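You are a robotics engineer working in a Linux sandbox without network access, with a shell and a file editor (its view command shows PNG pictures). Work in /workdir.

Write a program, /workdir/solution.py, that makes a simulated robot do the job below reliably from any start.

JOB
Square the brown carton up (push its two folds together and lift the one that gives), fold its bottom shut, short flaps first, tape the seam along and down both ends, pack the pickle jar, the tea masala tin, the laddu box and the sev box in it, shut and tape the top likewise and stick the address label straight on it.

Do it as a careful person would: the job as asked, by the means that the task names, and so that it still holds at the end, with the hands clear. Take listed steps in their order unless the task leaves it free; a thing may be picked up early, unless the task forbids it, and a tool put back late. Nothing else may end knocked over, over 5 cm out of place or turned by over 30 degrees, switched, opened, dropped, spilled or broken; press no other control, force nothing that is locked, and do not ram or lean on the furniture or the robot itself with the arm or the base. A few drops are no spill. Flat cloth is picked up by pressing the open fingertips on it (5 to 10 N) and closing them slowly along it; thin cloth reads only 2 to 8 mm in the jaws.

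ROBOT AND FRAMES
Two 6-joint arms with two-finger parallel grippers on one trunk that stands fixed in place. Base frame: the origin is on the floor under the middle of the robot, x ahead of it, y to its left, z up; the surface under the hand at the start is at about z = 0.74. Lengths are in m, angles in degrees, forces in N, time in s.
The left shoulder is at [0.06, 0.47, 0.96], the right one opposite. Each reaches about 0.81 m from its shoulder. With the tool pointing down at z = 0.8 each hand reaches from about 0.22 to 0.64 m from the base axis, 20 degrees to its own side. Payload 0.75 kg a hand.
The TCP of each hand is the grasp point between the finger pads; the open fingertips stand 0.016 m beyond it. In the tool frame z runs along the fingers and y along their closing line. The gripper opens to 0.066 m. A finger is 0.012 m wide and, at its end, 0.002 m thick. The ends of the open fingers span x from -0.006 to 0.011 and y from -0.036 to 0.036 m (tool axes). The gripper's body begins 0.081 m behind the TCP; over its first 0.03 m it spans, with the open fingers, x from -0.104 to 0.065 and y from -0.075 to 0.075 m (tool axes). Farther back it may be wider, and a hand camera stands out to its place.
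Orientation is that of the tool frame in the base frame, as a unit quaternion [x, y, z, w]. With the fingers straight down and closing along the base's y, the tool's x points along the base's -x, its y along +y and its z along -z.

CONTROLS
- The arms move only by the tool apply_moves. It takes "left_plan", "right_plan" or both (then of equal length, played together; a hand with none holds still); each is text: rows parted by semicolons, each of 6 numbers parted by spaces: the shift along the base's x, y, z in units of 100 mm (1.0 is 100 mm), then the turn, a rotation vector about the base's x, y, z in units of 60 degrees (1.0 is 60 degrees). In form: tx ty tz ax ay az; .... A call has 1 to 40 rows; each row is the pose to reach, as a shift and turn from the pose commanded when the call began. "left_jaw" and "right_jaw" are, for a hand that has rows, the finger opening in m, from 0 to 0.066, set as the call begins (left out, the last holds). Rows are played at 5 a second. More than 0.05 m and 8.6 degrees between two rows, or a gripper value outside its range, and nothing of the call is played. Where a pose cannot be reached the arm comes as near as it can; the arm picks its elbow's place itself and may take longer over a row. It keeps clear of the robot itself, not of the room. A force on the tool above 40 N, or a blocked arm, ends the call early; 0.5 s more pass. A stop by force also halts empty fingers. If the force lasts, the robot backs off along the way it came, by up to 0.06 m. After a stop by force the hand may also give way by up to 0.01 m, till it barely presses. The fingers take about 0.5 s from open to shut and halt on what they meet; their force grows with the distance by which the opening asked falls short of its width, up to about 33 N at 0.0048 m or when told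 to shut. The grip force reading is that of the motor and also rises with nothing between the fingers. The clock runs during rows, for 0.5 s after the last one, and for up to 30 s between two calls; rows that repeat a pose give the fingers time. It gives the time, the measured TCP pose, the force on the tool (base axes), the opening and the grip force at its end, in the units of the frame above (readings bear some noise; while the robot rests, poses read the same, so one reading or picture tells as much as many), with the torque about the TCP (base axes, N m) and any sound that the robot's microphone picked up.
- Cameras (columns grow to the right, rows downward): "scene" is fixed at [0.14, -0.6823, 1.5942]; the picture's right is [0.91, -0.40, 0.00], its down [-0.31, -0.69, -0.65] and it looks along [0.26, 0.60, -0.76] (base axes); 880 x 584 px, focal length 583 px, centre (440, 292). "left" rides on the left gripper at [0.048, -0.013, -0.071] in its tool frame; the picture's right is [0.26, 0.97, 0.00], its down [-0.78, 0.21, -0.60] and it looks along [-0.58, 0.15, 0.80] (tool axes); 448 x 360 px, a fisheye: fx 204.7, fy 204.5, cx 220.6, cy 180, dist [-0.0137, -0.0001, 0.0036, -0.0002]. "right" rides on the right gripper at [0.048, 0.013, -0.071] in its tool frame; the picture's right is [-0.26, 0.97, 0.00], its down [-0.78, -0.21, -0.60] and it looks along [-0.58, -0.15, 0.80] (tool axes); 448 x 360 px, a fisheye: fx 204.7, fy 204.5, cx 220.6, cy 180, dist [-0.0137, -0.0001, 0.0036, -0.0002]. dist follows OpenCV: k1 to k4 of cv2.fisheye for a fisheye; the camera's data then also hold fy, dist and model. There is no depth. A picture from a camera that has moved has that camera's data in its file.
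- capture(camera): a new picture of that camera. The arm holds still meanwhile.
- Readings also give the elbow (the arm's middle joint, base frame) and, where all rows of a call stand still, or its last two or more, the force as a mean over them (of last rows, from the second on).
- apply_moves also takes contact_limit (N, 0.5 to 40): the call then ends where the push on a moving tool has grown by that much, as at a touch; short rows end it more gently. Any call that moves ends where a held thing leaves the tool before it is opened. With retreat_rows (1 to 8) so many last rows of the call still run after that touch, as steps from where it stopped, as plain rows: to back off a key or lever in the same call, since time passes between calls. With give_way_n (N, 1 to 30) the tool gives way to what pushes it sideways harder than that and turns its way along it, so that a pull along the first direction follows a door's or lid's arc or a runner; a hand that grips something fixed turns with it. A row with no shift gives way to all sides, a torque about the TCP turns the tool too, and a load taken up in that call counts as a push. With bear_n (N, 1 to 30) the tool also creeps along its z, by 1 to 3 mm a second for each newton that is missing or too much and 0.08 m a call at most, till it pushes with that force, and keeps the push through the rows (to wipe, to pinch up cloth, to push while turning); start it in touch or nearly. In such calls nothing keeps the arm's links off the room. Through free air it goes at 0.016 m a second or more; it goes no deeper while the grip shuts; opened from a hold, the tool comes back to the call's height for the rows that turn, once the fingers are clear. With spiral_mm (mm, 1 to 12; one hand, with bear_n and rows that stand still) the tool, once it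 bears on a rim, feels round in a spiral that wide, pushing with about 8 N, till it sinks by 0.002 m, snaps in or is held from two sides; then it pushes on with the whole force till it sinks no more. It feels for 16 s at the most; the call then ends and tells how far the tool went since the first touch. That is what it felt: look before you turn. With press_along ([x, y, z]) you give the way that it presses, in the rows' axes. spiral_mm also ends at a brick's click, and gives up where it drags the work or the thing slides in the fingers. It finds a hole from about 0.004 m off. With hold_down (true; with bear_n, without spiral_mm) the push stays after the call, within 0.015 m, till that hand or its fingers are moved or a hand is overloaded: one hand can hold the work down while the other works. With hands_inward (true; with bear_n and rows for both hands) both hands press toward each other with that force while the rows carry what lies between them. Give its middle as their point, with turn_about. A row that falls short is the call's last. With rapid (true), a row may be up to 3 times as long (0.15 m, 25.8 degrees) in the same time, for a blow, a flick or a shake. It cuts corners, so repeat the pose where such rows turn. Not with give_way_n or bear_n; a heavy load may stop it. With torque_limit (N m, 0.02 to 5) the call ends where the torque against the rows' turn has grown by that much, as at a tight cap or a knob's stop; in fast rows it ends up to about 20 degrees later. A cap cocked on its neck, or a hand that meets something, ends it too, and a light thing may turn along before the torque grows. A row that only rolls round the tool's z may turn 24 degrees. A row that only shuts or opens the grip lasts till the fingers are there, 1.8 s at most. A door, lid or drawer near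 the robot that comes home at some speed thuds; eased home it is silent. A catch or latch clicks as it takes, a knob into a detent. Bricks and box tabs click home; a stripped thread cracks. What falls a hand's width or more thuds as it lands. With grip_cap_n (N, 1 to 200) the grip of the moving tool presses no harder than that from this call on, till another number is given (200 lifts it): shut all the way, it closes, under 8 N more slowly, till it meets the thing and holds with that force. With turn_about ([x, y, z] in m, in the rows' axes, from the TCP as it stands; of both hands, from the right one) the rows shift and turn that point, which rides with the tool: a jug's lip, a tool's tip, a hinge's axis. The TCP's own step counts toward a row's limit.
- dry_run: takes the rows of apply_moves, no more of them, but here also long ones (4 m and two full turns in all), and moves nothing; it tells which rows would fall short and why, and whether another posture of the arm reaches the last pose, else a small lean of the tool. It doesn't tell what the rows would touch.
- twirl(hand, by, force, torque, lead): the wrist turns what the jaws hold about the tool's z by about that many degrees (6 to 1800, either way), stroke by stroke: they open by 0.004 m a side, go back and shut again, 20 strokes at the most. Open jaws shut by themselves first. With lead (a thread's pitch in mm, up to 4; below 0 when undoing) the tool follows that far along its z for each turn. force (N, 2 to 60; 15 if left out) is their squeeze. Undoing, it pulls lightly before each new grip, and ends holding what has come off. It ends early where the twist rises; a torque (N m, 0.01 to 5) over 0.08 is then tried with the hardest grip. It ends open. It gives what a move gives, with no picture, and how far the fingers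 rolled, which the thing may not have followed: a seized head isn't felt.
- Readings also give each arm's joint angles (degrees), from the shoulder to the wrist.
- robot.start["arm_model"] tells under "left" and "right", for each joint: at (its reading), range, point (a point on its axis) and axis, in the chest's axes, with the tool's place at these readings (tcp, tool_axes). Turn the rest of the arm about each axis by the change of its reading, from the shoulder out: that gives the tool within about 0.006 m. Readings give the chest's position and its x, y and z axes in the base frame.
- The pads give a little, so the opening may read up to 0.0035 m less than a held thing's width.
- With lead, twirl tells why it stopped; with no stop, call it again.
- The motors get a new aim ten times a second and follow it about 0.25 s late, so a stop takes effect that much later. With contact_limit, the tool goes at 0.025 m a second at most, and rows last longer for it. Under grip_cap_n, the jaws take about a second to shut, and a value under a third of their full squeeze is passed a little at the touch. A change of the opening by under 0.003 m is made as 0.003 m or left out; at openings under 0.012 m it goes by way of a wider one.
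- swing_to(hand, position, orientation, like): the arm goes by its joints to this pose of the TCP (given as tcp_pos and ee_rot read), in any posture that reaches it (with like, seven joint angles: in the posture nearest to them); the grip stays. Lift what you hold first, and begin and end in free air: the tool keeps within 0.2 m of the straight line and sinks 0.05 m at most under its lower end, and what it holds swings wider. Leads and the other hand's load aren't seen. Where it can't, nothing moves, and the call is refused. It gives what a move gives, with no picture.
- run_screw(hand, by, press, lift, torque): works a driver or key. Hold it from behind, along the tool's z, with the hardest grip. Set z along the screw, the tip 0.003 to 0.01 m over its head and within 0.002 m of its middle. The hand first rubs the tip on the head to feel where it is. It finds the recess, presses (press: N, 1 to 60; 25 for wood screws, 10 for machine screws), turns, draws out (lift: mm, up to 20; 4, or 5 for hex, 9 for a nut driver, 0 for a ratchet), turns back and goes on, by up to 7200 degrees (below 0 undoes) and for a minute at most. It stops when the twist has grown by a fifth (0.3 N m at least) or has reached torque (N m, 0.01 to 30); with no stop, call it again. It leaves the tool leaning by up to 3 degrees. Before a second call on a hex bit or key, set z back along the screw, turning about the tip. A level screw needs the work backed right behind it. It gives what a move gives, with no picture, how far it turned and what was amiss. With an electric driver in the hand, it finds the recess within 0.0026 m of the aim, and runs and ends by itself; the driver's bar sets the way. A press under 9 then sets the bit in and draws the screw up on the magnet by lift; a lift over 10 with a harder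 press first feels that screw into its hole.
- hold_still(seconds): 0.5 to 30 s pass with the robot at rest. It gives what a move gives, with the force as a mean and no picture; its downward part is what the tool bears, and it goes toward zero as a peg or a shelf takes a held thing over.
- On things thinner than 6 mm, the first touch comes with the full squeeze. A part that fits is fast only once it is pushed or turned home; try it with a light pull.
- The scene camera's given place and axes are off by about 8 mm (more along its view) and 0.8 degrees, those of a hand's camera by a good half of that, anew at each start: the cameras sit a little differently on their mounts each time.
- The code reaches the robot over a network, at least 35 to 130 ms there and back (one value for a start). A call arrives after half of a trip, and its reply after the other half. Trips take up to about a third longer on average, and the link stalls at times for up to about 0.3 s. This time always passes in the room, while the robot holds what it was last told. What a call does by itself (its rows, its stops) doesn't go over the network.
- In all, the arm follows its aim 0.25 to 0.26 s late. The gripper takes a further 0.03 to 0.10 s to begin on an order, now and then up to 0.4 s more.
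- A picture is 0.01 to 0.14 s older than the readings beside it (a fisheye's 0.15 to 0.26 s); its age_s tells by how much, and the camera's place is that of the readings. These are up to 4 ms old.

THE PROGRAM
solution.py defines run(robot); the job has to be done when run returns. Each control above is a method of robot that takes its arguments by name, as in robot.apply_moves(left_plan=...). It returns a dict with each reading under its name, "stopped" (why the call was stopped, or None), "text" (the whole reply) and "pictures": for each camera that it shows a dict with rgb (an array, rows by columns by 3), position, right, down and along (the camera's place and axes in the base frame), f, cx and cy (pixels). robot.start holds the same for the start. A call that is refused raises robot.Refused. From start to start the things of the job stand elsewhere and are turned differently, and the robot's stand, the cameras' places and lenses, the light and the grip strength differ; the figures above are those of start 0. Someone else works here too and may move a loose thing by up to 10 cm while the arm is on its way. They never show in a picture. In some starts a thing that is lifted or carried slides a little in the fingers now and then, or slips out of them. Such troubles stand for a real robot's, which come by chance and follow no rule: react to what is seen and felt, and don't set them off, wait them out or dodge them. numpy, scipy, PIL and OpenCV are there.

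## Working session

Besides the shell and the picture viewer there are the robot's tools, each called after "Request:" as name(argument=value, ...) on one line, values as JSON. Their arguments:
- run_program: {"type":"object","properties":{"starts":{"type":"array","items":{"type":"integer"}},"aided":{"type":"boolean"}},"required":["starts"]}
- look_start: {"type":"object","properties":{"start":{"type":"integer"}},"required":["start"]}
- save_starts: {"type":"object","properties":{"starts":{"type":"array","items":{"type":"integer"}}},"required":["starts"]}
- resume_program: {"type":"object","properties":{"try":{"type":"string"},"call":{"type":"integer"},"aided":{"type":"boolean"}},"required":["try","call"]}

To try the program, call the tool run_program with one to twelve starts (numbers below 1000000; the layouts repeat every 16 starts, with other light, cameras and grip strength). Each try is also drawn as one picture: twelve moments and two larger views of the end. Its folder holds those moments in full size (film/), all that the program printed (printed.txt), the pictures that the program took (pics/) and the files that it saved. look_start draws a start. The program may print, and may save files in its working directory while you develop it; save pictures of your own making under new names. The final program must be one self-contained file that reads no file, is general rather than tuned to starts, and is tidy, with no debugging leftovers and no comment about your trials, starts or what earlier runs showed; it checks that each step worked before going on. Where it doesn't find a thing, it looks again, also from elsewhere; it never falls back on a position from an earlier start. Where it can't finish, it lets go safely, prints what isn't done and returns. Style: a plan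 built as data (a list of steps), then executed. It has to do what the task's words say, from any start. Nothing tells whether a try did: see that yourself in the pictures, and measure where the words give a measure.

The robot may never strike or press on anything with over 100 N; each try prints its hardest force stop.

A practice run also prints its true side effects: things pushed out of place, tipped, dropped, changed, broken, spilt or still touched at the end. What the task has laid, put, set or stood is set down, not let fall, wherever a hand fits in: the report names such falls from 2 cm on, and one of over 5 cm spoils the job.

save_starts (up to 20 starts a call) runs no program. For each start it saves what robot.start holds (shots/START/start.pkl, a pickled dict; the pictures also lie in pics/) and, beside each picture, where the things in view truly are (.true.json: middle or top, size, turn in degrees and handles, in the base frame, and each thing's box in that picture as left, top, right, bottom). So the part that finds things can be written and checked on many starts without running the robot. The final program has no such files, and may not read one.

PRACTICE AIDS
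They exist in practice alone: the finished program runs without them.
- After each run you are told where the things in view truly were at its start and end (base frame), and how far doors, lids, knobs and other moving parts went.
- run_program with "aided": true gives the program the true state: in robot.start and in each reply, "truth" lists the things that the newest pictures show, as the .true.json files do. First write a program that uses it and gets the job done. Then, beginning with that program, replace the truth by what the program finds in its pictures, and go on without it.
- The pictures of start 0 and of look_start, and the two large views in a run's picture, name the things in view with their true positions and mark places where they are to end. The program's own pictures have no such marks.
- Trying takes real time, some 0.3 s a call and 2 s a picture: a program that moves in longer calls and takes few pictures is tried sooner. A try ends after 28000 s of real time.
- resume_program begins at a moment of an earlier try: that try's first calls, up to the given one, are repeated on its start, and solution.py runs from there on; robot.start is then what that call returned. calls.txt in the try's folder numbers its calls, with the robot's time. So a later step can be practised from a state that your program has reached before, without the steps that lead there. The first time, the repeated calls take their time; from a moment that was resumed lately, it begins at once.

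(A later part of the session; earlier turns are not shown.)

```bash
cd /workdir; cat src/m_pack.py; cat src/i_square.py
```

```text
# ---------------------------------------------------------------- packing

# Where each of the goods stands in the carton, the level of the floor there, and how it leans to keep a finger off the wall.
BERTHS = {JAR: (-0.059, 0.034, -0.042, 0), TIN: (-0.058, -0.033, -0.042, 0),
          LADDU: (0.069, 0.0, -0.042, -12), SEV: (0.009, 0.0, -0.046, 0)}


def berth(carton, name, about_face=0):
    x, y, floor, lean = BERTHS[name]
    half = THINGS[name].parts[0].half
    return carton.pose @ Pose((x, y, floor + half[2] + half[0] * abs(cos_sin(lean)[1])), turn(Y, lean) @ turn(Z, about_face))


def is_packed(job, name):
    return (np.abs(job.carton.pose.inv() @ job.places[name].p)[:2] < (LENGTH / 2, WIDTH / 2)).all()


def set_down(job, place):
    """Lowers what the left hand holds to a place, lets go of it and draws the hand out upward."""
    name, grip = job.held["left"]
    job.move(left=place.ahead(0.02) @ grip, speed=0.06)
    if job.pose("left").p[2] > (place @ grip).p[2] + 0.03:
        raise Failure(f"something is in the way of the {name}")
    job.note_thing(name, place)
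    job.move(left=(place @ grip).shifted(-0.001 * Z), speed=0.04, rest=1, free=False)
    job.move(jaws={"left": 2 * THINGS[name].parts[0].half[0] + 0.007}, rest=3, grip_cap_n=200)
    job.note_let_go("left")
    clear = (place @ grip).ahead(-0.03)
    job.move(left=[clear, clear.shifted(0.11 * place.R[:, 2])], speed=0.08, rest=2)


def put_back(job):
    name, grip = job.held["left"]
    job.travel(left=(job.places[name] @ grip).shifted(0.09 * Z), speed=0.2, rest=2)
    set_down(job, job.places[name])


def pack(job, name):
    """Takes one of the goods by its top and sets it down in the carton."""
    body = THINGS[name].parts[0]
    keep_post(job)
    job.park("right")
    place = job.find(name)
    if is_packed(job, name):
        return

    def grip_at(pitch):
        return tool(vec(0, 0, body.half[2] - 0.014), turn(X, pitch) @ -Z, X).ahead(-0.016)

    def legs(hand, yaw, pitch, about_face):
        taken, packed = place @ Pose(R=turn(Z, yaw)) @ grip_at(pitch), berth(job.carton, name, about_face)
        return [Leg([taken.shifted(0.08 * Z), taken], 0.066, ignore=(name,)),
                Leg([packed.ahead(height) @ grip_at(pitch) for height in (0.13, 0)], 2 * body.half[0] + 0.007, WALLS + GOODS)]
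    options = product(range(0, 360, 15) if body.rounding else (0, 180), range(-30, 31, 10), (0, 180))
    yaw, pitch, about_face = job.choose("left", options, legs, lambda yaw, pitch, about_face: 2e-4 * abs(pitch))
    grip = grip_at(pitch)
    taken = legs("left", yaw, pitch, about_face)[0].poses[-1]
    job.travel(left=taken.shifted(0.06 * Z), jaws={"left": 0.066}, rest=2)
    seen = job.confirm(name)
    taken = taken.shifted(seen.p - place.p) if body.rounding else seen @ place.inv() @ taken
    job.move(left=taken.shifted(0.025 * Z), speed=0.06, rest=1)
    job.move(left=taken, speed=0.05, rest=1)
    job.move(jaws={"left": 0.0}, rest=6, free=False, grip_cap_n=20)
    if job.width("left") < 0.03:
        raise Failure(f"the {name} was missed")
    job.places[name] = taken @ grip.inv()
    job.note_held("left", name, grip, np.array([(0, y, 0, 0.036) for y in ((0,) if body.rounding else (-0.02, 0.02))]))
    job.move(left=taken.shifted(0.09 * Z), speed=0.08)
    job.travel(left=berth(job.carton, name, about_face).ahead(0.12) @ grip, speed=0.2, rest=2)
    job.confirm_carton("left")
    packed = berth(job.carton, name, about_face)
    job.move(left=packed.ahead(0.1) @ grip, speed=0.05, rest=1)
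    set_down(job, packed)
    job.confirm_carton("left")


def check_packing(job):
    """Looks into the carton, and packs what isn't in it after all."""
    for _ in range(3):
        job.look()
        views = [job.peek("left", job.carton.pose.p, heading(job.carton.pose.p - shoulder("left")), 80, 0.25)]
        fits = {name: find_thing(views, name, berth(job.carton, name)) for name in GOODS}
        missing = [name for name, (_, quality) in fits.items() if quality < 0.4]
        if not missing:
            return [job.solids.pop(name, None) for name in GOODS]
        for name in missing:
            pack(job, name)
    raise Failure("not all the goods are in the carton")


# ---------------------------------------------------------------- the label

LABEL_BALLS = np.array([(*(turn(Y, 43) @ vec(x, y, 0) - 0.057 * X), 0.02) for x in (0.04, 0.095) for y in (-0.02, 0.02)])
PULL = (vec(-0.043, 0, 0.026), vec(-0.033, 0, 0.075), vec(-0.033, 0, 0.135))


def label_grip(swing, dip, camera_up):
    """The tool's pose in the label's frame, with its pads on the end that stands out from the feeder."""
    R = turn(Y, dip)
    return tool(vec(-0.048, 0, 0), R @ turn(Z, swing) @ X, R @ Z * (swing if camera_up else -swing)).ahead(-0.016)


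def label_spots(carton):
    """The places where the label lies straight on the carton's top."""
    return [carton.top @ Pose((0, across, BOARD / 2), turn(Z, about_face)) for across in (-0.02, 0.02) for about_face in (0, 180)]


def laying(spot, grip):
    """The way of the hand that lays the hanging label down, free end first, without dragging it."""
    return [spot @ grip.shifted(vec(0.1 - np.sqrt(0.01 - height ** 2), 0, height)) for height in (0.07, 0.06, 0.05, 0.04, 0.03, 0.024)]


def label_leg(spot, grip):
    """The hand's way as it lays the label and draws its fingers off the end."""
    way = laying(spot, grip)
    return Leg([way[0], way[-1], way[-1].shifted(-0.05 * spot.R[:, 0])], 0.008, PANELS)


def pinning(spot, height, *form):
    """The pose of the left hand with its fingertips over the label's free end."""
    return tips_at(spot @ vec(0.04, 0, height), attitude(*form))


def pin_choice(job, spot):
    """The left hand's options for pinning the label at a spot, and the ways that they stand for."""
    forms = attitudes(job.carton.top.R[:, 1], (10, 25, 40), (-40, -20, 0, 20, 40), range(0, 360, 30))
    return forms, lambda hand, *form: [Leg([pinning(spot, height, *form) for height in (0.04, 0.004)], 0.0, PANELS)]


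def rated_spots(job):
    """The places for the label, each with the room that the left hand lacks there."""
    return [(spot, AMPLE - job.ranked("left", *pin_choice(job, spot))[0][0]) for spot in label_spots(job.carton)]


def take_label(job):
    """Pulls the label off its feeder, with a grip from which it can be laid on the carton."""
    job.note_let_go("right")
    place = job.find(LABEL)

    def legs(hand, spot, lack, *form):
        grip = label_grip(*form)
        return [Leg([place @ grip.shifted(by) for by in (PULL[0], -0.035 * X, 0 * X)], 0.03, [LABEL]), label_leg(spot, grip)]

    def cost(spot, lack, swing, dip, camera_up):
        return 0.7 * lack + 1e-4 * (abs(abs(swing) - 65) + abs(dip - 30)) + 0.008 * (not camera_up)
    forms = list(product([*range(-90, -39, 5), *range(40, 91, 5)], (25, 30, 38), (True, False)))
    *_, swing, dip, camera_up = job.choose("right", [spot + form for spot in rated_spots(job) for form in forms], legs, cost)
    grip = label_grip(swing, dip, camera_up)
    job.travel(right=place @ grip.shifted(vec(-0.035, 0, 0.015)), jaws={"right": 0.066}, rest=2)
    place = job.confirm(LABEL) if camera_up else place
    job.move(right=[place @ grip.shifted(-back * X) for back in (0.035, 0.017)], jaws={"right": 0.03}, speed=0.04, rest=1)
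    job.move(right=place @ grip, speed=0.04, rest=1)
    job.move(jaws={"right": 0.0}, rest=4, free=False)
    job.note_held("right", LABEL, grip, LABEL_BALLS)
    job.move(right=[place @ grip.shifted(by) for by in PULL], speed=0.05)


def pin_label(job, spot, form):
    """Presses the left fingertips on the label, further and further till the carton holds them well back."""
    job.travel(left=pinning(spot, 0.04, *form), jaws={"left": 0.0}, rest=1)
    job.move(left=pinning(spot, 0.008, *form), speed=0.05, rest=1)
    for height in (-0.005, -0.009, -0.013, -0.017):
        job.move(left=pinning(spot, height, *form), speed=0.03, rest=2, free=False)
        if job.pose("left").p[2] - job.goal("left").p[2] > 0.008:
            break


def lay_label(job):
    """Lays the label on the carton; the left hand pins it there while the right one lets go.

    The right jaws shut again afterwards, so that they hold the label anew if it has stayed on a finger."""
    grip = job.held["right"][1]
    job.note_held("right", LABEL, grip, LABEL_BALLS)
    spot, _ = job.choose("right", rated_spots(job), lambda hand, spot, lack: [label_leg(spot, grip)], lambda spot, lack: 0.7 * lack)
    way = laying(spot, grip)
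    form = job.choose("left", *pin_choice(job, spot), beside=job.sweep("right", Leg(way[-1:], 0.008)))
    job.travel(right=way[0].shifted(0.03 * Z), rest=2)
    job.note_held("right", LABEL, grip, LABEL_BALLS[:0])
    job.move(right=way, speed=0.04, rest=1)
    pin_label(job, spot, form)
    loose = way[-1].shifted(0.003 * Z)
    job.move(right=loose, jaws={"right": 0.008}, rest=4, free=False)
    job.move(right=loose.shifted(-0.05 * spot.R[:, 0]), speed=0.03, free=False)
    job.back_off("right")
    job.move(left=[pinning(spot, height, *form) for height in (0.008, 0.04)], jaws={"right": 0.0})


def label_on_feeder(job):
    target = job.places[LABEL] @ focus(LABEL)
    view = job.peek("right", target, heading(target - shoulder("right")), 75, 0.28)
    return find_thing([view], LABEL, job.places[LABEL])[1] > 0.5


def label_on_carton(job):
    """Where the last look shows the label on the carton's top, or None."""
    def pose(values):
        return job.carton.top @ flat_pose(*values, BOARD / 2)

    def build(values):
        return [THINGS[LABEL].parts[-1].placed(pose(values))]
    rough = max((climb(lambda values: overlap(job.views, build(values)), (0, across, 0), (0.01, 0.01, 8)) for across in (-0.02, 0.02)),
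                key=lambda result: result[1])[0]
    values, quality = fit_edges(job.views, build, rough, vec(0.005, 0.005, 4))
    LOG('  label', values, round(quality, 2))
    return pose(values) if quality > 0.35 and (np.abs(values[:2]) < (0.07, 0.05)).all() else None


def stick_label(job):
    if label_on_carton(job) is None:
        job.park("left")
        if not job.holds(LABEL) or label_on_feeder(job):
            take_label(job)
        lay_label(job)
        job.look()
    if label_on_carton(job) is None:
        raise Failure("the label isn't on the carton")
    job.note_let_go("right")


def smooth_label(job):
    """Presses the label on from end to end, with a fingertip near each of its long edges."""
    spot = label_on_carton(job) or label_spots(job.carton)[0]

    def dabs(heights, *form):
        return [tips_at(spot @ vec(x, 0, z), attitude(*form)) for x in np.linspace(0.048, -0.048, 5) for z in heights]
    choice = (attitudes(spot.R[:, 0], range(-40, 41, 10), [0], (0, 180)), lambda hand, *form: [Leg(dabs([0.003], *form), 0.054, PANELS)],
              lambda azimuth, lean, *_: 1e-4 * abs(lean))
    hand = max(HANDS, key=lambda hand: job.ranked(hand, *choice)[0][0])
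    job.park(other(hand))
    way = dabs((0.012, -0.008, 0.012), *job.choose(hand, *choice))
    job.travel(**{hand: way[0].shifted(0.02 * Z)}, jaws={hand: 0.054})
    job.move(**{hand: way + [way[-1].shifted(0.03 * Z)]}, speed=0.04)
    job.look()
    spot = label_on_carton(job)
    if spot is None or abs(wrap(heading(spot.R[:, 0]) - job.carton.yaw, 180)) > 8:
        raise Failure("the label doesn't lie straight on the carton")


# ---------------------------------------------------------------- squaring up

# The corner's angle, the share of the first squeeze that is kept up there and how far the right hand leads upward.
OPENING = ((8, 1.0, 0.004), (14, 0.85, 0.003), (22, 0.65, 0.002), (30, 0.5, 0.001),
           (42, 0.3, 0.0), (55, 0.15, -0.001), (65, 0.1, -0.003), (74, 0.08, -0.006))


class Folds:
    """Poses of the hands at the two folds of the lying carton: shut fingers on the left, one pad on the right."""

    def __init__(self, carton, shift=0.0):
        self.first = carton
        self.frame = flat_pose(carton.x, carton.y, carton.yaw) @ Pose(X * (shift - self.middle(carton.corner)))

    @staticmethod
    def middle(corner):
        return (LENGTH + WIDTH * cos_sin(corner)[0]) / 2

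    def carton(self, corner):
        x, y, _ = self.frame @ (X * self.middle(corner))
        return self.first.but(x=x, y=y, corner=corner)

    def hand(self, hand, option, corner, push, rise, shut=False):
        """A hand that is swayed along the fold leads with the lowest corner of its tip."""
        across, sway, flip, lean = option
        c, s = cos_sin(corner)
        if hand == "left":
            tip, offset = vec(push, across, 0.0032), 0.002
        else:
            span = vec(LENGTH + WIDTH * c, 0, WIDTH * s)
            tip, offset = span - push * unit(span) + vec(0, across, BOARD), -0.002 if shut else 0.033
            lean += 19 * ramp(corner, 25, 90)
        R = turn(X, sway) @ turn(Y, -SIDE[hand] * lean) @ turn(Z, 12 * np.sign(sway) * SIDE[hand])
        tip = tip + rise * Z + R @ vec(-offset, 0.006 * np.sign(sway), 0)
        return self.frame @ tool(tip, R @ -Z, R @ X * flip).ahead(-0.016)


def up_the_wall(corner):
    """The push and the rise that put the left tip against the middle of the left wall."""
    c, s = cos_sin(corner)
    return 0.06 * c - BOARD / s, 0.06 * s


def plan_opening(job, carton):
    """The room that the hands have at the folds, how they are to stand there and how far to slide the open carton."""
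    def worth(shift):
        folds = Folds(carton, shift)
        return min(0.03, *(job.carton_room(folds.carton(a)) for a in (74, 134))) - 0.1 * abs(folds.carton(90).y) - 0.02 * shift
    shift = max(np.linspace(0, 0.14, 15), key=worth)
    folds, slid = Folds(carton), Folds(carton, shift)

    def legs(hand, *option):
        poses = [folds.hand(hand, option, carton.corner, -0.015, rise) for rise in (0.06, 0.001)]
        poses += [folds.hand(hand, option, corner, 0, 0) for corner in (carton.corner, 40, 74)]
        poses += [slid.hand(hand, option, corner, *(up_the_wall(corner) if hand == "left" else (0, 0)))
                  for corner in (74, 98, 130)[:2 + (hand == "right")]]
        return [Leg(poses, 0.066 * (hand == "right"), PANELS + ("table",))]

    def cost(across, sway, flip, lean):
        return 1e-4 * abs(sway) + 0.05 * abs(across) + (0.002 + 0.001 * abs(sway)) * (lean == 27)
    pairs = product(*(job.ranked(hand, list(product(np.linspace(-0.032, 0.032, 5), range(-30, 31, 15), (-1, 1), leans)), legs, cost)
                      for hand, leans in zip(HANDS, ((32, 27), [11]))))
    best = dict(zip(HANDS, max(pairs, key=lambda pair: sum(min(worth, 0.004) + 0.1 * worth for worth, _ in pair)
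                               - 2 * (pair[0][1][0] - pair[1][1][0]) ** 2)))
    LOG('  open', round(shift, 3), [(round(b[0], 4), b[1], explain(job, h, legs(h, *b[1]))) for h, b in best.items()])
    return min(worth for worth, _ in best.values()), {hand: best[hand][1] for hand in HANDS}, shift


def shove_flat(job, distance):
    """Pushes the lying carton that far along its length with shut fingers."""
    hand = "left" if distance > 0 else "right"
    start, folds = job.carton.corner, Folds(job.carton)

    def legs(hand, *option):
        places = ((-0.016, 0.06), (-0.016, 0), (abs(distance) - 0.002, 0), (abs(distance) - 0.014, 0.06))
        poses = [folds.hand(hand, option, start, push, rise - 0.003 * (hand == "right"), True) for push, rise in places]
        return [Leg(poses, 0.0, PANELS + ("table",))]
    job.park(other(hand))
    options = product(np.linspace(-0.1, 0.1, 7), (-20, 0, 20), (-1, 1), (20, 8, -4))
    option = job.choose(hand, options, legs, lambda across, sway, flip, lean: 0.1 * abs(across) + 1e-4 * (abs(sway) + 20 - lean))
    above, down, there, away = legs(hand, *option)[0].poses
    job.travel(**{hand: above}, jaws={hand: 0.0}, rest=2)
    job.confirm_carton(hand)
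    job.move(**{hand: down.shifted(0.012 * Z)}, speed=0.08, rest=1)
    job.move(**{hand: [down, there]}, speed=0.04, rest=1, free=False)
    job.move(**{hand: away}, speed=0.1)
    job.look(Folds(job.carton, distance).carton(start), job.carton)


def clear_folds(job):
    """Shoves the lying carton till both hands have room at its folds. Returns the plan for opening it."""
    for _ in range(3):
        plans = {}
        for distance in (0, -0.02, 0.02, -0.035, 0.035, -0.05, 0.05):
            carton = Folds(job.carton, distance).carton(job.carton.corner)
            if not distance or job.carton_room(carton) > min(0.005, job.carton_room(job.carton)):
                plans[distance] = plan_opening(job, carton)
                if plans[distance][0] > (0.005 if distance else -0.003):
                    break
        distance = max(plans, key=lambda distance: plans[distance][0] + 0.004 * (distance == 0))
        if not distance and plans[0][0] > CRAMPED:
            return plans[0][1:]
        if distance:
            shove_flat(job, distance)
    raise Failure("the hands have no room at the folds")


class Opening:
    """The two hands at the folds. seat is where their readings put the folds, lag how far their orders have to lead."""

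    def __init__(self, job, options):
        self.job, self.options, self.start, self.folds = job, options, job.carton.corner, Folds(job.carton)
        self.along = self.folds.frame.R[:, 0]
        self.seat, self.lag = ({hand: np.zeros(3) for hand in HANDS} for _ in range(2))

    def at(self, hand, corner, push, rise, share=0.0):
        return self.folds.hand(hand, self.options[hand], corner, push, rise).shifted(self.seat[hand] + share * self.lag[hand])

    def both(self, push, rise):
        return {hand: self.at(hand, self.start, push, rise, 1.0) for hand in HANDS}

    def miss(self, hand, corner, rise=0.0):
        return self.job.pose(hand).p - self.at(hand, corner, 0, rise).p

    def slack(self, corner):
        """How much nearer to each other the hands are than the folds would be at that corner."""
        return (self.miss("left", corner) - self.miss("right", corner)) @ self.along

    def feel_heights(self):
        """Touches the table beside the left fold, and the top of the right fold, which tips down on the table."""
        job, spots = self.job, {"left": (-0.016, -0.0012), "right": (0.012, -0.0005)}

        def above(height, hands=HANDS):
            return {hand: self.at(hand, self.start, spots[hand][0], spots[hand][1] + height) for hand in hands}
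        job.move(**above(0.012), speed=0.08, rest=1)
        for depth in np.linspace(0.001, 0.011, 5):
            hands = [hand for hand in HANDS if job.force(hand)[2] < 8]
            if hands:
                job.move(**above(-depth, hands), speed=0.04, rest=1, free=False)
        self.seat = {hand: self.miss(hand, self.start, spots[hand][1])[2] * Z for hand in HANDS}
        LOG('  level', [round(self.seat[h][2], 4) for h in HANDS], job.fold_offset)
        self.seat["right"] += job.fold_offset * Z
        job.move(**above(0.014), speed=0.06)

    def come_near(self):
        """Sets the tips just before the folds, on the level of their hinges."""
        for _ in range(4):
            self.job.move(**self.both(-0.016, 0.01), speed=0.06, rest=1)
            self.job.move(**self.both(-0.014, 0.001), speed=0.03, rest=1)
            self.job.move(**self.both(-0.005, 0.0), speed=0.03, rest=1, free=False)
            misses = {hand: self.miss(hand, self.start)[2] for hand in HANDS}
            LOG('  misses', np.round(list(misses.values()), 4))
            if abs(misses["right"]) < 0.0012 and misses["left"] < 0.0018 and self.job.force("left")[2] < 9:
                return
            self.lag["right"] -= 0.8 * misses["right"] * Z
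            self.lag["left"] -= (0.8 * misses["left"] if self.job.force("left")[2] < 9 else -0.0015) * Z

    def squeeze(self):
        """Pushes the folds hard together; once the pad bears, it lifts a little. Returns whether it has a hold."""
        job, rise = self.job, 0.0
        for step in range(14):
            job.move(left=self.at("left", self.start, 0, 0, 1.0), right=self.at("right", self.start, 0, rise, 1.0),
                     speed=0.04, rest=1, free=False)
            force, misses = job.force("right") @ self.along, {"left": self.miss("left", self.start),
                                                             "right": self.miss("right", self.start, rise)}
            LOG('  squeeze', round(force, 1), round(self.slack(self.start), 4), [(m @ self.folds.frame.R * 1000).round(1) for m in misses.values()])
            if self.slack(self.start) > 0.016:
                return False
            if force > 21:
                break
            if np.linalg.norm(job.force("left")) < min(force + 6, 24):
                self.lag["left"] -= 0.7 * misses["left"]
            self.lag["right"] -= 0.6 * (misses["right"] - misses["right"] @ self.along * self.along) + 0.006 * self.along
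            rise += 0.002 * (force > 8)
        for hand, miss in misses.items():
            self.seat[hand] += miss @ self.along * self.along
            self.lag[hand] -= miss @ self.along * self.along
        return True

    def follow(self, rows, **manner):
        self.job.move(left=[self.at("left", corner, 0, 0, share) for corner, share, _ in rows],
                      right=[self.at("right", corner, 0, rise, share) for corner, share, rise in rows],
                      speed=0.04, rest=1, free=False, **manner)

    def lift(self):
        """Takes the right fold up and round till the carton is all but square."""
        if self.start < 6:
            self.feel_heights()
        self.come_near()
        if self.start >= 6:
            self.lag = {hand: self.lag[hand] + SIDE[hand] * 0.016 * self.along for hand in HANDS}
        elif not self.squeeze():
            self.job.fold_offset -= 0.0025
            raise Failure("the pad went over the fold")
        rows = [row for row in OPENING if row[0] > self.start]
        first = [row for row in rows if row[0] <= 30] or rows[:1]
        self.follow(first)
        slack = self.slack(first[-1][0])
        LOG('  opened', round(slack, 4), self.miss("right", first[-1][0]).round(4))
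        if not -0.0065 < slack < 0.011:
            self.job.fold_offset += 0.002 if slack < 0 else -0.0015
            if slack < 0:
                self.follow([(corner, 0.2, 0.0) for corner in np.linspace(first[-1][0], self.start + 1, 4)[1:]])
            raise Failure("the fold did not give")
        if len(rows) > len(first):
            self.follow(rows[len(first):], contact_limit=22)


def open_flat(job):
    """Pushes the folds together and lifts the right one till the carton leans the other way."""
    options, shift = clear_folds(job)
    opening = Opening(job, options)
    job.travel(**opening.both(-0.015, 0.06), jaws={"left": 0.0, "right": 0.066}, rest=2)
    job.confirm_carton(*HANDS)
    opening = Opening(job, options)
    opening.lift()
    at = opening.at
    job.move(left=[at("left", 74, -0.003, 0.012), at("left", 74, *up_the_wall(74))], speed=0.05, free=False)
    opening.folds = Folds(job.carton, shift)
    corners = (74, 82, 90, 98)
    job.move(left=[at("left", corner, *up_the_wall(corner)) for corner in corners],
             right=[at("right", corner, 0.001, -0.006) for corner in corners], speed=0.05, rest=1, free=False)
    job.note_carton(opening.folds.carton(98))
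    job.move(left=at("left", 98, -0.035, 0.085), speed=0.1)
    job.park("left")
    job.move(right=[at("right", corner, 0, -0.006) for corner in np.linspace(104, 128, 5)], speed=0.04, free=False)
    job.wait(6)
    job.move(right=[at("right", corner, 0, rise) for corner, rise in ((120, 0), (110, 0), (100, 0), (92, 0.003), (88, 0.04))],
             speed=0.05, rest=1)
    job.look(opening.folds.carton(88), opening.folds.carton(25))


def set_corners(job, seconds):
    """Leans the lying carton well past square with a fingertip on top, so that it springs back to square."""
    carton, folds = job.carton, Folds(job.carton)

    def at(corner, sink, lean, sway, flip):
        tip = vec(0.175, 0, BOARD) + (WIDTH + BOARD - sink) * vec(cos_sin(corner)[0], 0, cos_sin(corner)[1])
        return folds.frame @ tool(tip, turn(X, sway) @ turn(Y, lean) @ -Z, Y * flip).ahead(-0.016)

    def legs(hand, *option):
        return [Leg([at(*place, *option) for place in ((carton.corner, -0.03), (110, -0.04), (134, 0))], 0.0, PANELS)]
    options = list(product((24, 12, 36, 0), (0, 15, 30), (1, -1)))
    choices = {hand: job.ranked(hand, options, legs, lambda lean, sway, flip: 2e-4 * (abs(lean - 24) + sway))[0] for hand in HANDS}
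    LOG('  corners', choices)
    hand = "right" if choices["right"][0] > CRAMPED else "left"
    option = choices[hand][1]
    job.park(other(hand))
    job.travel(**{hand: at(carton.corner, -0.03, *option)}, jaws={hand: 0.0}, rest=1)
    job.move(**{hand: at(carton.corner, -0.008, *option)}, speed=0.05, rest=1)
    job.move(**{hand: [at(corner, 0.004, *option) for corner in np.linspace(carton.corner, 134, 8)]}, speed=0.05, free=False)
    job.wait(seconds)
    job.move(**{hand: [at(corner, 0, *option) for corner in np.linspace(134, 115, 4)] + [at(110, -0.04, *option)]}, speed=0.06)
    job.look(folds.carton(90))


def square_up(job):
    if job.carton.corner < 65:
        open_flat(job)
    for seconds in (5, 12, 25):
        if 65 <= job.carton.corner < 87:
            set_corners(job, seconds)
    if abs(job.carton.corner - 90) > 6:
        raise Failure("the carton isn't square")
```

```bash
cd /workdir; cat dev/off.py | head -120; ls dev; sed -n 1,60p dev/harness.py 2>/dev/null
```

```text
from util import *
import mk
G={'__name__':'x'}; exec(mk.build([]),G); G['LOG']=lambda *a:None; globals().update({k:v for k,v in G.items() if not k.startswith('__')})
def state(run,n):
    job=G['_live'](pickle.load(open(rundir(run)+f'/state_{n}.pkl','rb')))['job']; job.state={h+'_width':0.066 for h in HANDS}; return job
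def fakejob(n):
    job=G['_live'](pickle.load(open(f'/workdir/tmp/fake/{n}/job.pkl','rb')))['job']; job.state={h+'_width':0.066 for h in HANDS}; return job
def logged(run):
    f=open(rundir(run)+'/log.pkl','rb'); out={}
    while True:
        try: e=pickle.load(f)
        except EOFError: return out
        out[e['n']]=e
def contacts(job,hand,k=4):
    q=job.joints(hand)+job.errors[hand].values[:6]; b=job.balls(hand,[q])[0]; out=[]
    for name,solids in job.solids.items():
        for s in solids:
            d=s.distance(b[:,:3])-b[:,3]; out.append((round(d.min()*1000),name,int(d.argmin())))
    return sorted(out)[:k]
allfake.sh
e_nopin.py
ed.py
ends.py
fails
fake.py
harness.py
lay2.py
layouts.pkl
lg
mk.py
mklay.py
off.py
rl.py
show.py
summ.sh
t_col.py
t_ev.py
t_find.py
t_fk.py
t_fl.py
t_fl2.py
t_fv.py
t_gun.py
t_gun2.py
t_hug.py
t_k.py
t_lay.py
t_spread.py
t_station.py
t_station2.py
t_tape.py
t_things.py
t_track.py
util.py
v


# ================= dev harness (not in the final program)
import pickle, json, time, traceback, os, sys
np.set_printoptions(precision=4, suppress=True, linewidth=200)
OPT = globals().get('OPT', {})
FAKE = globals().get('FAKE')
if 'at' in OPT:
    for _item in str(OPT['at']).split(','):
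        _run, _start, _call = _item.split('_')
        if os.getcwd().endswith('_start' + _start): OPT.update({'try': f'{int(_run):03d}_start{_start}', 'call': int(_call)})


class Spy:
    def __init__(self, robot):
        self._r, self.start, self.Refused = robot, robot.start, robot.Refused
        self.n = OPT.get('call', 0); self.last = robot.start
        self.truth = {t['name']: t for t in robot.start.get('truth', [])}; self.fresh = []
        self.f = open('log.pkl', 'wb'); self.tag = ''

    def __getattr__(self, name):
        def call(**kw):
            self.n += 1
            r = getattr(self._r, name)(**kw)
            if 'time_s' in r and 'left_tcp_pos' in r: self.last = r
            self.fresh = r.get('truth', []) or []
            for t in self.fresh: self.truth[t['name']] = t
            pickle.dump(dict(n=self.n, name=name, kw=kw, reply={k: v for k, v in r.items() if k != 'pictures'}, tag=self.tag,
                             state={k: v for k, v in self.last.items() if k not in ('pictures', 'text', 'truth', 'arm_model')}), self.f)
            self.f.flush()
            if r.get('stopped'): LOG(f'  [{self.n}] stopped:', r['stopped'])
            if r.get('heard'): LOG(f'  [{self.n}] heard', r['heard'])
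            return r
        return call


_logf = None


def LOG(*a):
    global _logf
    if _logf is None: _logf = open('log.txt', 'w')
    print(' '.join(str(x) for x in a).replace('np.float64', '').replace('np.int64', '').replace('0000000001', '').replace('00000', ''), file=_logf, flush=True)


def _plain(o):
    if isinstance(o, Carton): return {'__carton__': [float(x) for x in o]}
    if isinstance(o, dict): return {k: _plain(v) for k, v in o.items()}
    if isinstance(o, (list, tuple)): return type(o)(_plain(v) for v in o)
    if hasattr(o, '__dict__') and type(o).__name__ in globals() and not isinstance(o, np.ndarray):
        d = {k: _plain(v) for k, v in o.__dict__.items() if k not in ('robot', 'state', 'colours', 'murk', 'evidences', 'views')}
        return {'__cls__': type(o).__name__, **d, **({'evidences': {}} if isinstance(o, View) else {})}
    return o


def _live(o):
    if isinstance(o, dict):
        if '__carton__' in o: return Carton(*o['__carton__'])
        d = {k: _live(v) for k, v in o.items() if k != '__cls__'}
        if '__cls__' in o:
```

```bash
cd /workdir; for s in 32 35 41 44 46 36; do echo "--- $s"; awk '/^== 17 /,/^== 22 /' runs/084_start$s/log.txt | grep -E '^==|track|FAIL|trouble|fail' | cut -c1-210; done
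```

```text
--- 32
== 17 see that all is packed [307] sim 673 real 1437
  track [310] (379 2 -90.7 th90.0 n-42 f-51 l-45 r-45 R0) q0.79 1.0s true (382 5 -91.4 th90.3 n-44 f-47 l-45 r-48 R0)
== 18 raise the long flaps [312] sim 681 real 1451
  track [315] (381 7 -91.1 th90.0 n-42 f-51 l-45 r-45 R0) q0.53 0.5s true (382 5 -91.4 th90.3 n-44 f-47 l-45 r-48 R0)
  track [321] (374 3 -89.9 th90.7 n-6 f0 l-42 r-48 R0) q0.74 1.3s true (375 5 -90.1 th90.3 n-5 f-5 l-45 r-48 R0)
== 19 raise the short flaps [321] sim 696 real 1483
  track [324] (376 3 -89.7 th90.7 n-6 f0 l-42 r-48 R0) q0.60 0.3s true (375 5 -90.1 th90.3 n-5 f-5 l-45 r-48 R0)
  track [330] (524 -21 -115.1 th102.5 n-9 f-75 l84 r-6 R0) q0.21 4.0s true (375 5 -89.9 th90.3 n-5 f-5 l-8 r-9 R0)
  track [330] (559 -8 -101.4 th99.2 n81 f45 l81 r9 R0) q0.29 2.1s true (375 5 -89.9 th90.3 n-5 f-5 l-8 r-9 R0)
  track [333] (375 3 -89.7 th90.6 n-6 f0 l-6 r-9 R0) q0.69 2.5s true (375 5 -89.9 th90.3 n-5 f-5 l-8 r-9 R0)
== 20 clear the place for taping the top [333] sim 717 real 1532
== 21 bring the carton to the tape gun for its top [333] sim 717 real 1535
  track [336] (374 2 -90.5 th90.6 n-6 f0 l-6 r-9 R0) q0.59 0.3s true (375 5 -89.9 th90.3 n-5 f-5 l-8 r-9 R0)
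  track [345] (396 -162 -41.4 th90.9 n-9 f0 l-9 r-6 R0) q0.66 1.1s true (396 -161 -41.7 th90.3 n-5 f-5 l-8 r-9 R0)
== 22 fold the top's short flaps [345] sim 745 real 1588
--- 35
== 17 see that all is packed [286] sim 617 real 1354
  track [289] (342 -32 -89.6 th89.3 n-42 f-30 l-42 r-48 R0) q0.82 0.9s true (335 -29 -90.1 th89.5 n-43 f-39 l-41 r-50 R0)
== 18 raise the long flaps [291] sim 623 real 1367
  track [294] (343 -29 -90.1 th89.3 n-42 f-30 l-42 r-48 R0) q0.59 0.3s true (335 -29 -90.1 th89.5 n-43 f-39 l-41 r-50 R0)
  track [300] (343 -32 -89.4 th89.3 n-12 f0 l-42 r-48 R0) q0.72 2.4s true (335 -29 -90.1 th89.5 n-12 f-4 l-41 r-50 R0)
== 19 raise the short flaps [300] sim 638 real 1399
  track [303] (344 -33 -89.8 th89.3 n-12 f0 l-42 r-48 R0) q0.60 0.3s true (335 -29 -90.1 th89.5 n-12 f-4 l-41 r-50 R0)
  track [309] (346 -28 -89.1 th89.0 n-12 f0 l-3 r12 R0) q0.68 1.3s true (337 -25 -89.5 th89.5 n-12 f-4 l-2 r-16 R0)
== 20 clear the place for taping the top [309] sim 653 real 1429
== 21 bring the carton to the tape gun for its top [309] sim 653 real 1432
  track [312] (197 -46 -77.0 th89.0 n-12 f0 l-3 r12 R0) q0.38 0.3s true (337 -25 -89.5 th89.5 n-12 f-4 l-2 r-16 R0)
  track [324] (345 -29 -89.1 th88.7 n-12 f-3 l-3 r12 R0) q0.67 1.3s true (337 -25 -89.5 th89.5 n-12 f-4 l-2 r-20 R0)
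  track [327] (342 -28 -88.9 th88.7 n-12 f-3 l-3 r12 R0) q0.33 0.3s true (337 -25 -89.5 th89.5 n-12 f-4 l-2 r-20 R0)
  track [339] (345 -28 -89.3 th88.0 n-12 f-3 l0 r18 R0) q0.67 1.7s true (337 -25 -89.5 th89.5 n-12 f-4 l-2 r-22 R0)
  track [342] (343 -27 -89.0 th88.0 n-12 f-3 l0 r18 R0) q0.43 0.3s true (337 -25 -89.5 th89.5 n-12 f-4 l-2 r-22 R0)
  track [354] (345 -29 -89.2 th88.4 n-12 f-3 l-3 r18 R0) q0.63 1.2s true (337 -26 -89.5 th89.5 n-12 f-4 l-2 r-22 R0)
  track [357] (343 -28 -88.6 th88.4 n-12 f-3 l-3 r18 R0) q0.51 0.7s true (337 -26 -89.5 th89.5 n-12 f-4 l-2 r-22 R0)
  track [369] (346 -30 -89.3 th89.6 n-12 f-3 l-6 r-18 R0) q0.75 1.0s true (337 -26 -89.5 th89.5 n-12 f-4 l-2 r-22 R0)
  track [372] (344 -30 -88.6 th89.6 n-12 f-3 l-6 r-18 R0) q0.39 0.3s true (337 -26 -89.5 th89.5 n-12 f-4 l-2 r-22 R0)
  track [381] (359 -132 -35.5 th91.2 n-12 f-6 l0 r-15 R0) q0.74 2.4s true (352 -129 -35.4 th89.5 n-12 f-4 l-2 r-16 R0)
== 22 fold the top's short flaps [381] sim 787 real 1687
--- 41
== 17 see that all is packed [365] sim 751 real 1476
  track [368] (374 4 -89.7 th90.1 n-45 f-48 l-45 r-42 R0) q0.79 1.0s true (372 6 -90.3 th90.5 n-44 f-43 l-44 r-45 R0)
== 18 raise the long flaps [370] sim 759 real 1490
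  track [373] (376 9 -90.1 th90.1 n-45 f-48 l-45 r-42 R0) q0.48 0.3s true (372 6 -90.2 th90.5 n-44 f-43 l-44 r-45 R0)
  track [379] (375 5 -89.6 th90.2 n-12 f3 l-45 r-42 R0) q0.78 2.6s true (372 7 -90.1 th90.5 n-13 f-0 l-44 r-45 R0)
== 19 raise the short flaps [379] sim 775 real 1522
  track [382] (374 5 -89.6 th90.2 n-12 f3 l-45 r-42 R0) q0.56 0.3s true (372 7 -90.1 th90.5 n-13 f-0 l-44 r-45 R0)
  track [388] (375 4 -89.7 th90.1 n-12 f3 l-3 r6 R0) q0.72 1.5s true (372 6 -90.3 th90.5 n-13 f-0 l-8 r-13 R0)
== 20 clear the place for taping the top [388] sim 790 real 1558
== 21 bring the carton to the tape gun for its top [388] sim 790 real 1560
  track [391] (376 4 -89.6 th90.1 n-12 f3 l-3 r6 R0) q0.17 0.3s true (372 6 -90.3 th90.5 n-13 f-0 l-8 r-13 R0)
  track [403] (375 4 -89.7 th89.4 n-12 f3 l-9 r12 R0) q0.60 1.2s true (372 6 -90.3 th90.5 n-13 f-0 l-8 r-23 R0)
  track [406] (377 4 -88.9 th89.4 n-12 f3 l-9 r12 R0) q0.22 0.3s true (372 6 -90.3 th90.5 n-13 f-0 l-8 r-23 R0)
  track [418] (375 4 -90.0 th89.2 n-12 f3 l-9 r-21 R0) q0.72 1.2s true (372 6 -90.3 th90.5 n-13 f-0 l-8 r-23 R0)
  track [421] (376 4 -88.6 th89.2 n-12 f3 l-9 r-21 R0) q0.57 0.3s true (373 6 -90.3 th90.5 n-13 f-0 l-8 r-23 R0)
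  track [430] (363 -128 -36.0 th92.0 n-15 f3 l-9 r-3 R0) q0.64 1.3s true (360 -128 -36.7 th90.5 n-13 f-0 l-8 r-13 R0)
== 22 fold the top's short flaps [430] sim 874 real 1782
--- 44
== 17 see that all is packed [315] sim 718 real 1405
  track [318] (378 7 -89.7 th90.3 n-45 f-45 l-45 r-45 R0) q0.79 0.9s true (383 3 -90.3 th90.4 n-44 f-42 l-45 r-48 R0)
== 18 raise the long flaps [320] sim 726 real 1419
  track [323] (377 7 -90.2 th90.3 n-45 f-45 l-45 r-45 R0) q0.73 0.4s true (383 3 -90.3 th90.4 n-44 f-42 l-45 r-48 R0)
  track [329] (376 6 -89.1 th89.9 n-9 f0 l-45 r-45 R0) q0.81 1.2s true (381 3 -89.8 th90.4 n-9 f-1 l-45 r-48 R0)
== 19 raise the short flaps [329] sim 742 real 1450
  track [332] (377 7 -89.1 th89.9 n-9 f0 l-45 r-45 R0) q0.63 1.0s true (381 3 -89.8 th90.4 n-9 f-1 l-45 r-48 R0)
  track [338] (377 8 -89.2 th90.0 n-9 f0 l-9 r9 R0) q0.81 2.0s true (382 5 -89.7 th90.4 n-9 f-2 l-7 r-11 R0)
== 20 clear the place for taping the top [338] sim 757 real 1482
== 21 bring the carton to the tape gun for its top [338] sim 757 real 1484
  track [341] (376 8 -89.3 th90.0 n-9 f0 l-9 r9 R0) q0.45 0.3s true (382 5 -89.7 th90.4 n-9 f-2 l-7 r-11 R0)
  track [353] (376 9 -89.0 th89.5 n-9 f0 l-9 r15 R0) q0.71 1.3s true (382 5 -89.8 th90.4 n-9 f-2 l-10 r-21 R0)
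  track [356] (377 8 -89.3 th89.5 n-9 f0 l-9 r15 R0) q0.53 0.3s true (382 6 -89.8 th90.4 n-9 f-2 l-10 r-21 R0)
  track [368] (376 9 -89.0 th89.6 n-9 f0 l-9 r9 R0) q0.67 1.9s true (382 6 -89.8 th90.4 n-9 f-2 l-9 r-21 R0)
  track [371] (376 8 -89.3 th89.6 n-9 f0 l-9 r9 R0) q0.46 0.3s true (382 6 -89.8 th90.4 n-9 f-2 l-9 r-21 R0)
  track [383] (376 8 -88.9 th89.0 n-9 f0 l-12 r9 R0) q0.70 1.4s true (381 6 -89.5 th90.4 n-9 f-2 l-10 r-22 R0)
  track [386] (376 8 -88.8 th89.0 n-9 f0 l-12 r9 R0) q0.51 0.3s true (381 6 -89.5 th90.4 n-9 f-2 l-10 r-22 R0)
  track [398] (376 8 -88.9 th89.0 n-9 f0 l-12 r9 R0) q0.68 1.3s true (381 6 -89.5 th90.4 n-9 f-2 l-12 r-22 R0)
  track [401] (376 8 -89.1 th89.0 n-9 f0 l-12 r9 R0) q0.52 0.3s true (381 6 -89.5 th90.4 n-9 f-2 l-12 r-22 R0)
--- 46
== 17 see that all is packed [368] sim 834 real 1733
  track [371] (384 12 -89.0 th90.3 n-39 f-42 l-42 r-48 R0) q0.75 1.0s true (382 7 -89.3 th90.5 n-39 f-41 l-45 r-51 R0)
== 18 raise the long flaps [373] sim 842 real 1755
  track [376] (383 10 -88.7 th90.3 n-39 f-42 l-42 r-48 R0) q0.77 0.3s true (382 7 -89.4 th90.5 n-39 f-41 l-45 r-51 R0)
  track [382] (384 11 -88.9 th89.4 n81 f6 l-45 r-48 R0) q0.71 1.2s true (381 7 -89.2 th90.5 n-7 f2 l-45 r-51 R0)
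== 19 raise the short flaps [382] sim 858 real 1796
  track [385] (384 10 -88.6 th89.4 n81 f6 l-45 r-48 R0) q0.50 0.3s true (381 7 -89.2 th90.5 n-7 f2 l-45 r-51 R0)
  track [391] (387 17 -88.2 th88.9 n84 f6 l0 r0 R0) q0.69 1.3s true (384 13 -88.6 th90.5 n-7 f2 l-3 r-18 R0)
== 20 clear the place for taping the top [391] sim 873 real 1854
== 21 bring the carton to the tape gun for its top [391] sim 873 real 1856
  track [394] (388 18 -87.8 th88.9 n84 f6 l0 r0 R0) q0.21 0.4s true (384 13 -88.6 th90.5 n-7 f2 l-3 r-18 R0)
  track [406] (387 17 -88.2 th89.1 n87 f6 l-6 r-6 R0) q0.65 1.6s true (384 14 -88.7 th90.5 n-7 f2 l-3 r-20 R0)
  track [409] (387 15 -87.3 th89.1 n87 f6 l-6 r-6 R0) q0.21 0.4s true (383 14 -88.7 th90.5 n-7 f2 l-3 r-20 R0)
  track [418] (386 -155 -39.6 th90.1 n-6 f3 l-6 r-9 R0) q0.60 1.2s true (380 -158 -40.7 th90.4 n-7 f2 l-3 r-16 R0)
== 22 fold the top's short flaps [418] sim 929 real 2043
--- 36
== 17 see that all is packed [368] sim 807 real 1566
  track [371] (377 7 -90.4 th90.4 n-42 f-39 l-45 r-45 R0) q0.81 1.8s true (382 6 -90.3 th90.3 n-43 f-43 l-45 r-49 R0)
== 18 raise the long flaps [373] sim 815 real 1584
  track [376] (378 6 -90.6 th90.4 n-42 f-39 l-45 r-45 R0) q0.60 0.3s true (382 6 -90.3 th90.3 n-43 f-43 l-45 r-49 R0)
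  track [382] (373 7 -89.4 th89.8 n-6 f-3 l-45 r-48 R0) q0.79 2.2s true (377 6 -89.3 th90.3 n-5 f-6 l-45 r-49 R0)
== 19 raise the short flaps [382] sim 830 real 1625
  track [385] (373 8 -89.3 th89.8 n-6 f-3 l-45 r-48 R0) q0.63 0.3s true (377 6 -89.3 th90.3 n-5 f-6 l-45 r-49 R0)
  track [391] (374 8 -89.5 th89.9 n-6 f-3 l-6 r-12 R0) q0.73 1.4s true (378 6 -89.2 th90.3 n-5 f-6 l-8 r-13 R0)
== 20 clear the place for taping the top [391] sim 845 real 1667
== 21 bring the carton to the tape gun for its top [391] sim 845 real 1669
  track [394] (373 9 -89.8 th89.9 n-6 f-3 l-6 r-12 R0) q0.55 0.3s true (378 7 -89.2 th90.3 n-5 f-6 l-8 r-13 R0)
  track [403] (365 -129 -34.5 th89.9 n-9 f-3 l-9 r-9 R0) q0.72 1.2s true (368 -131 -35.2 th90.3 n-5 f-7 l-8 r-13 R0)
== 22 fold the top's short flaps [403] sim 872 real 1755
```

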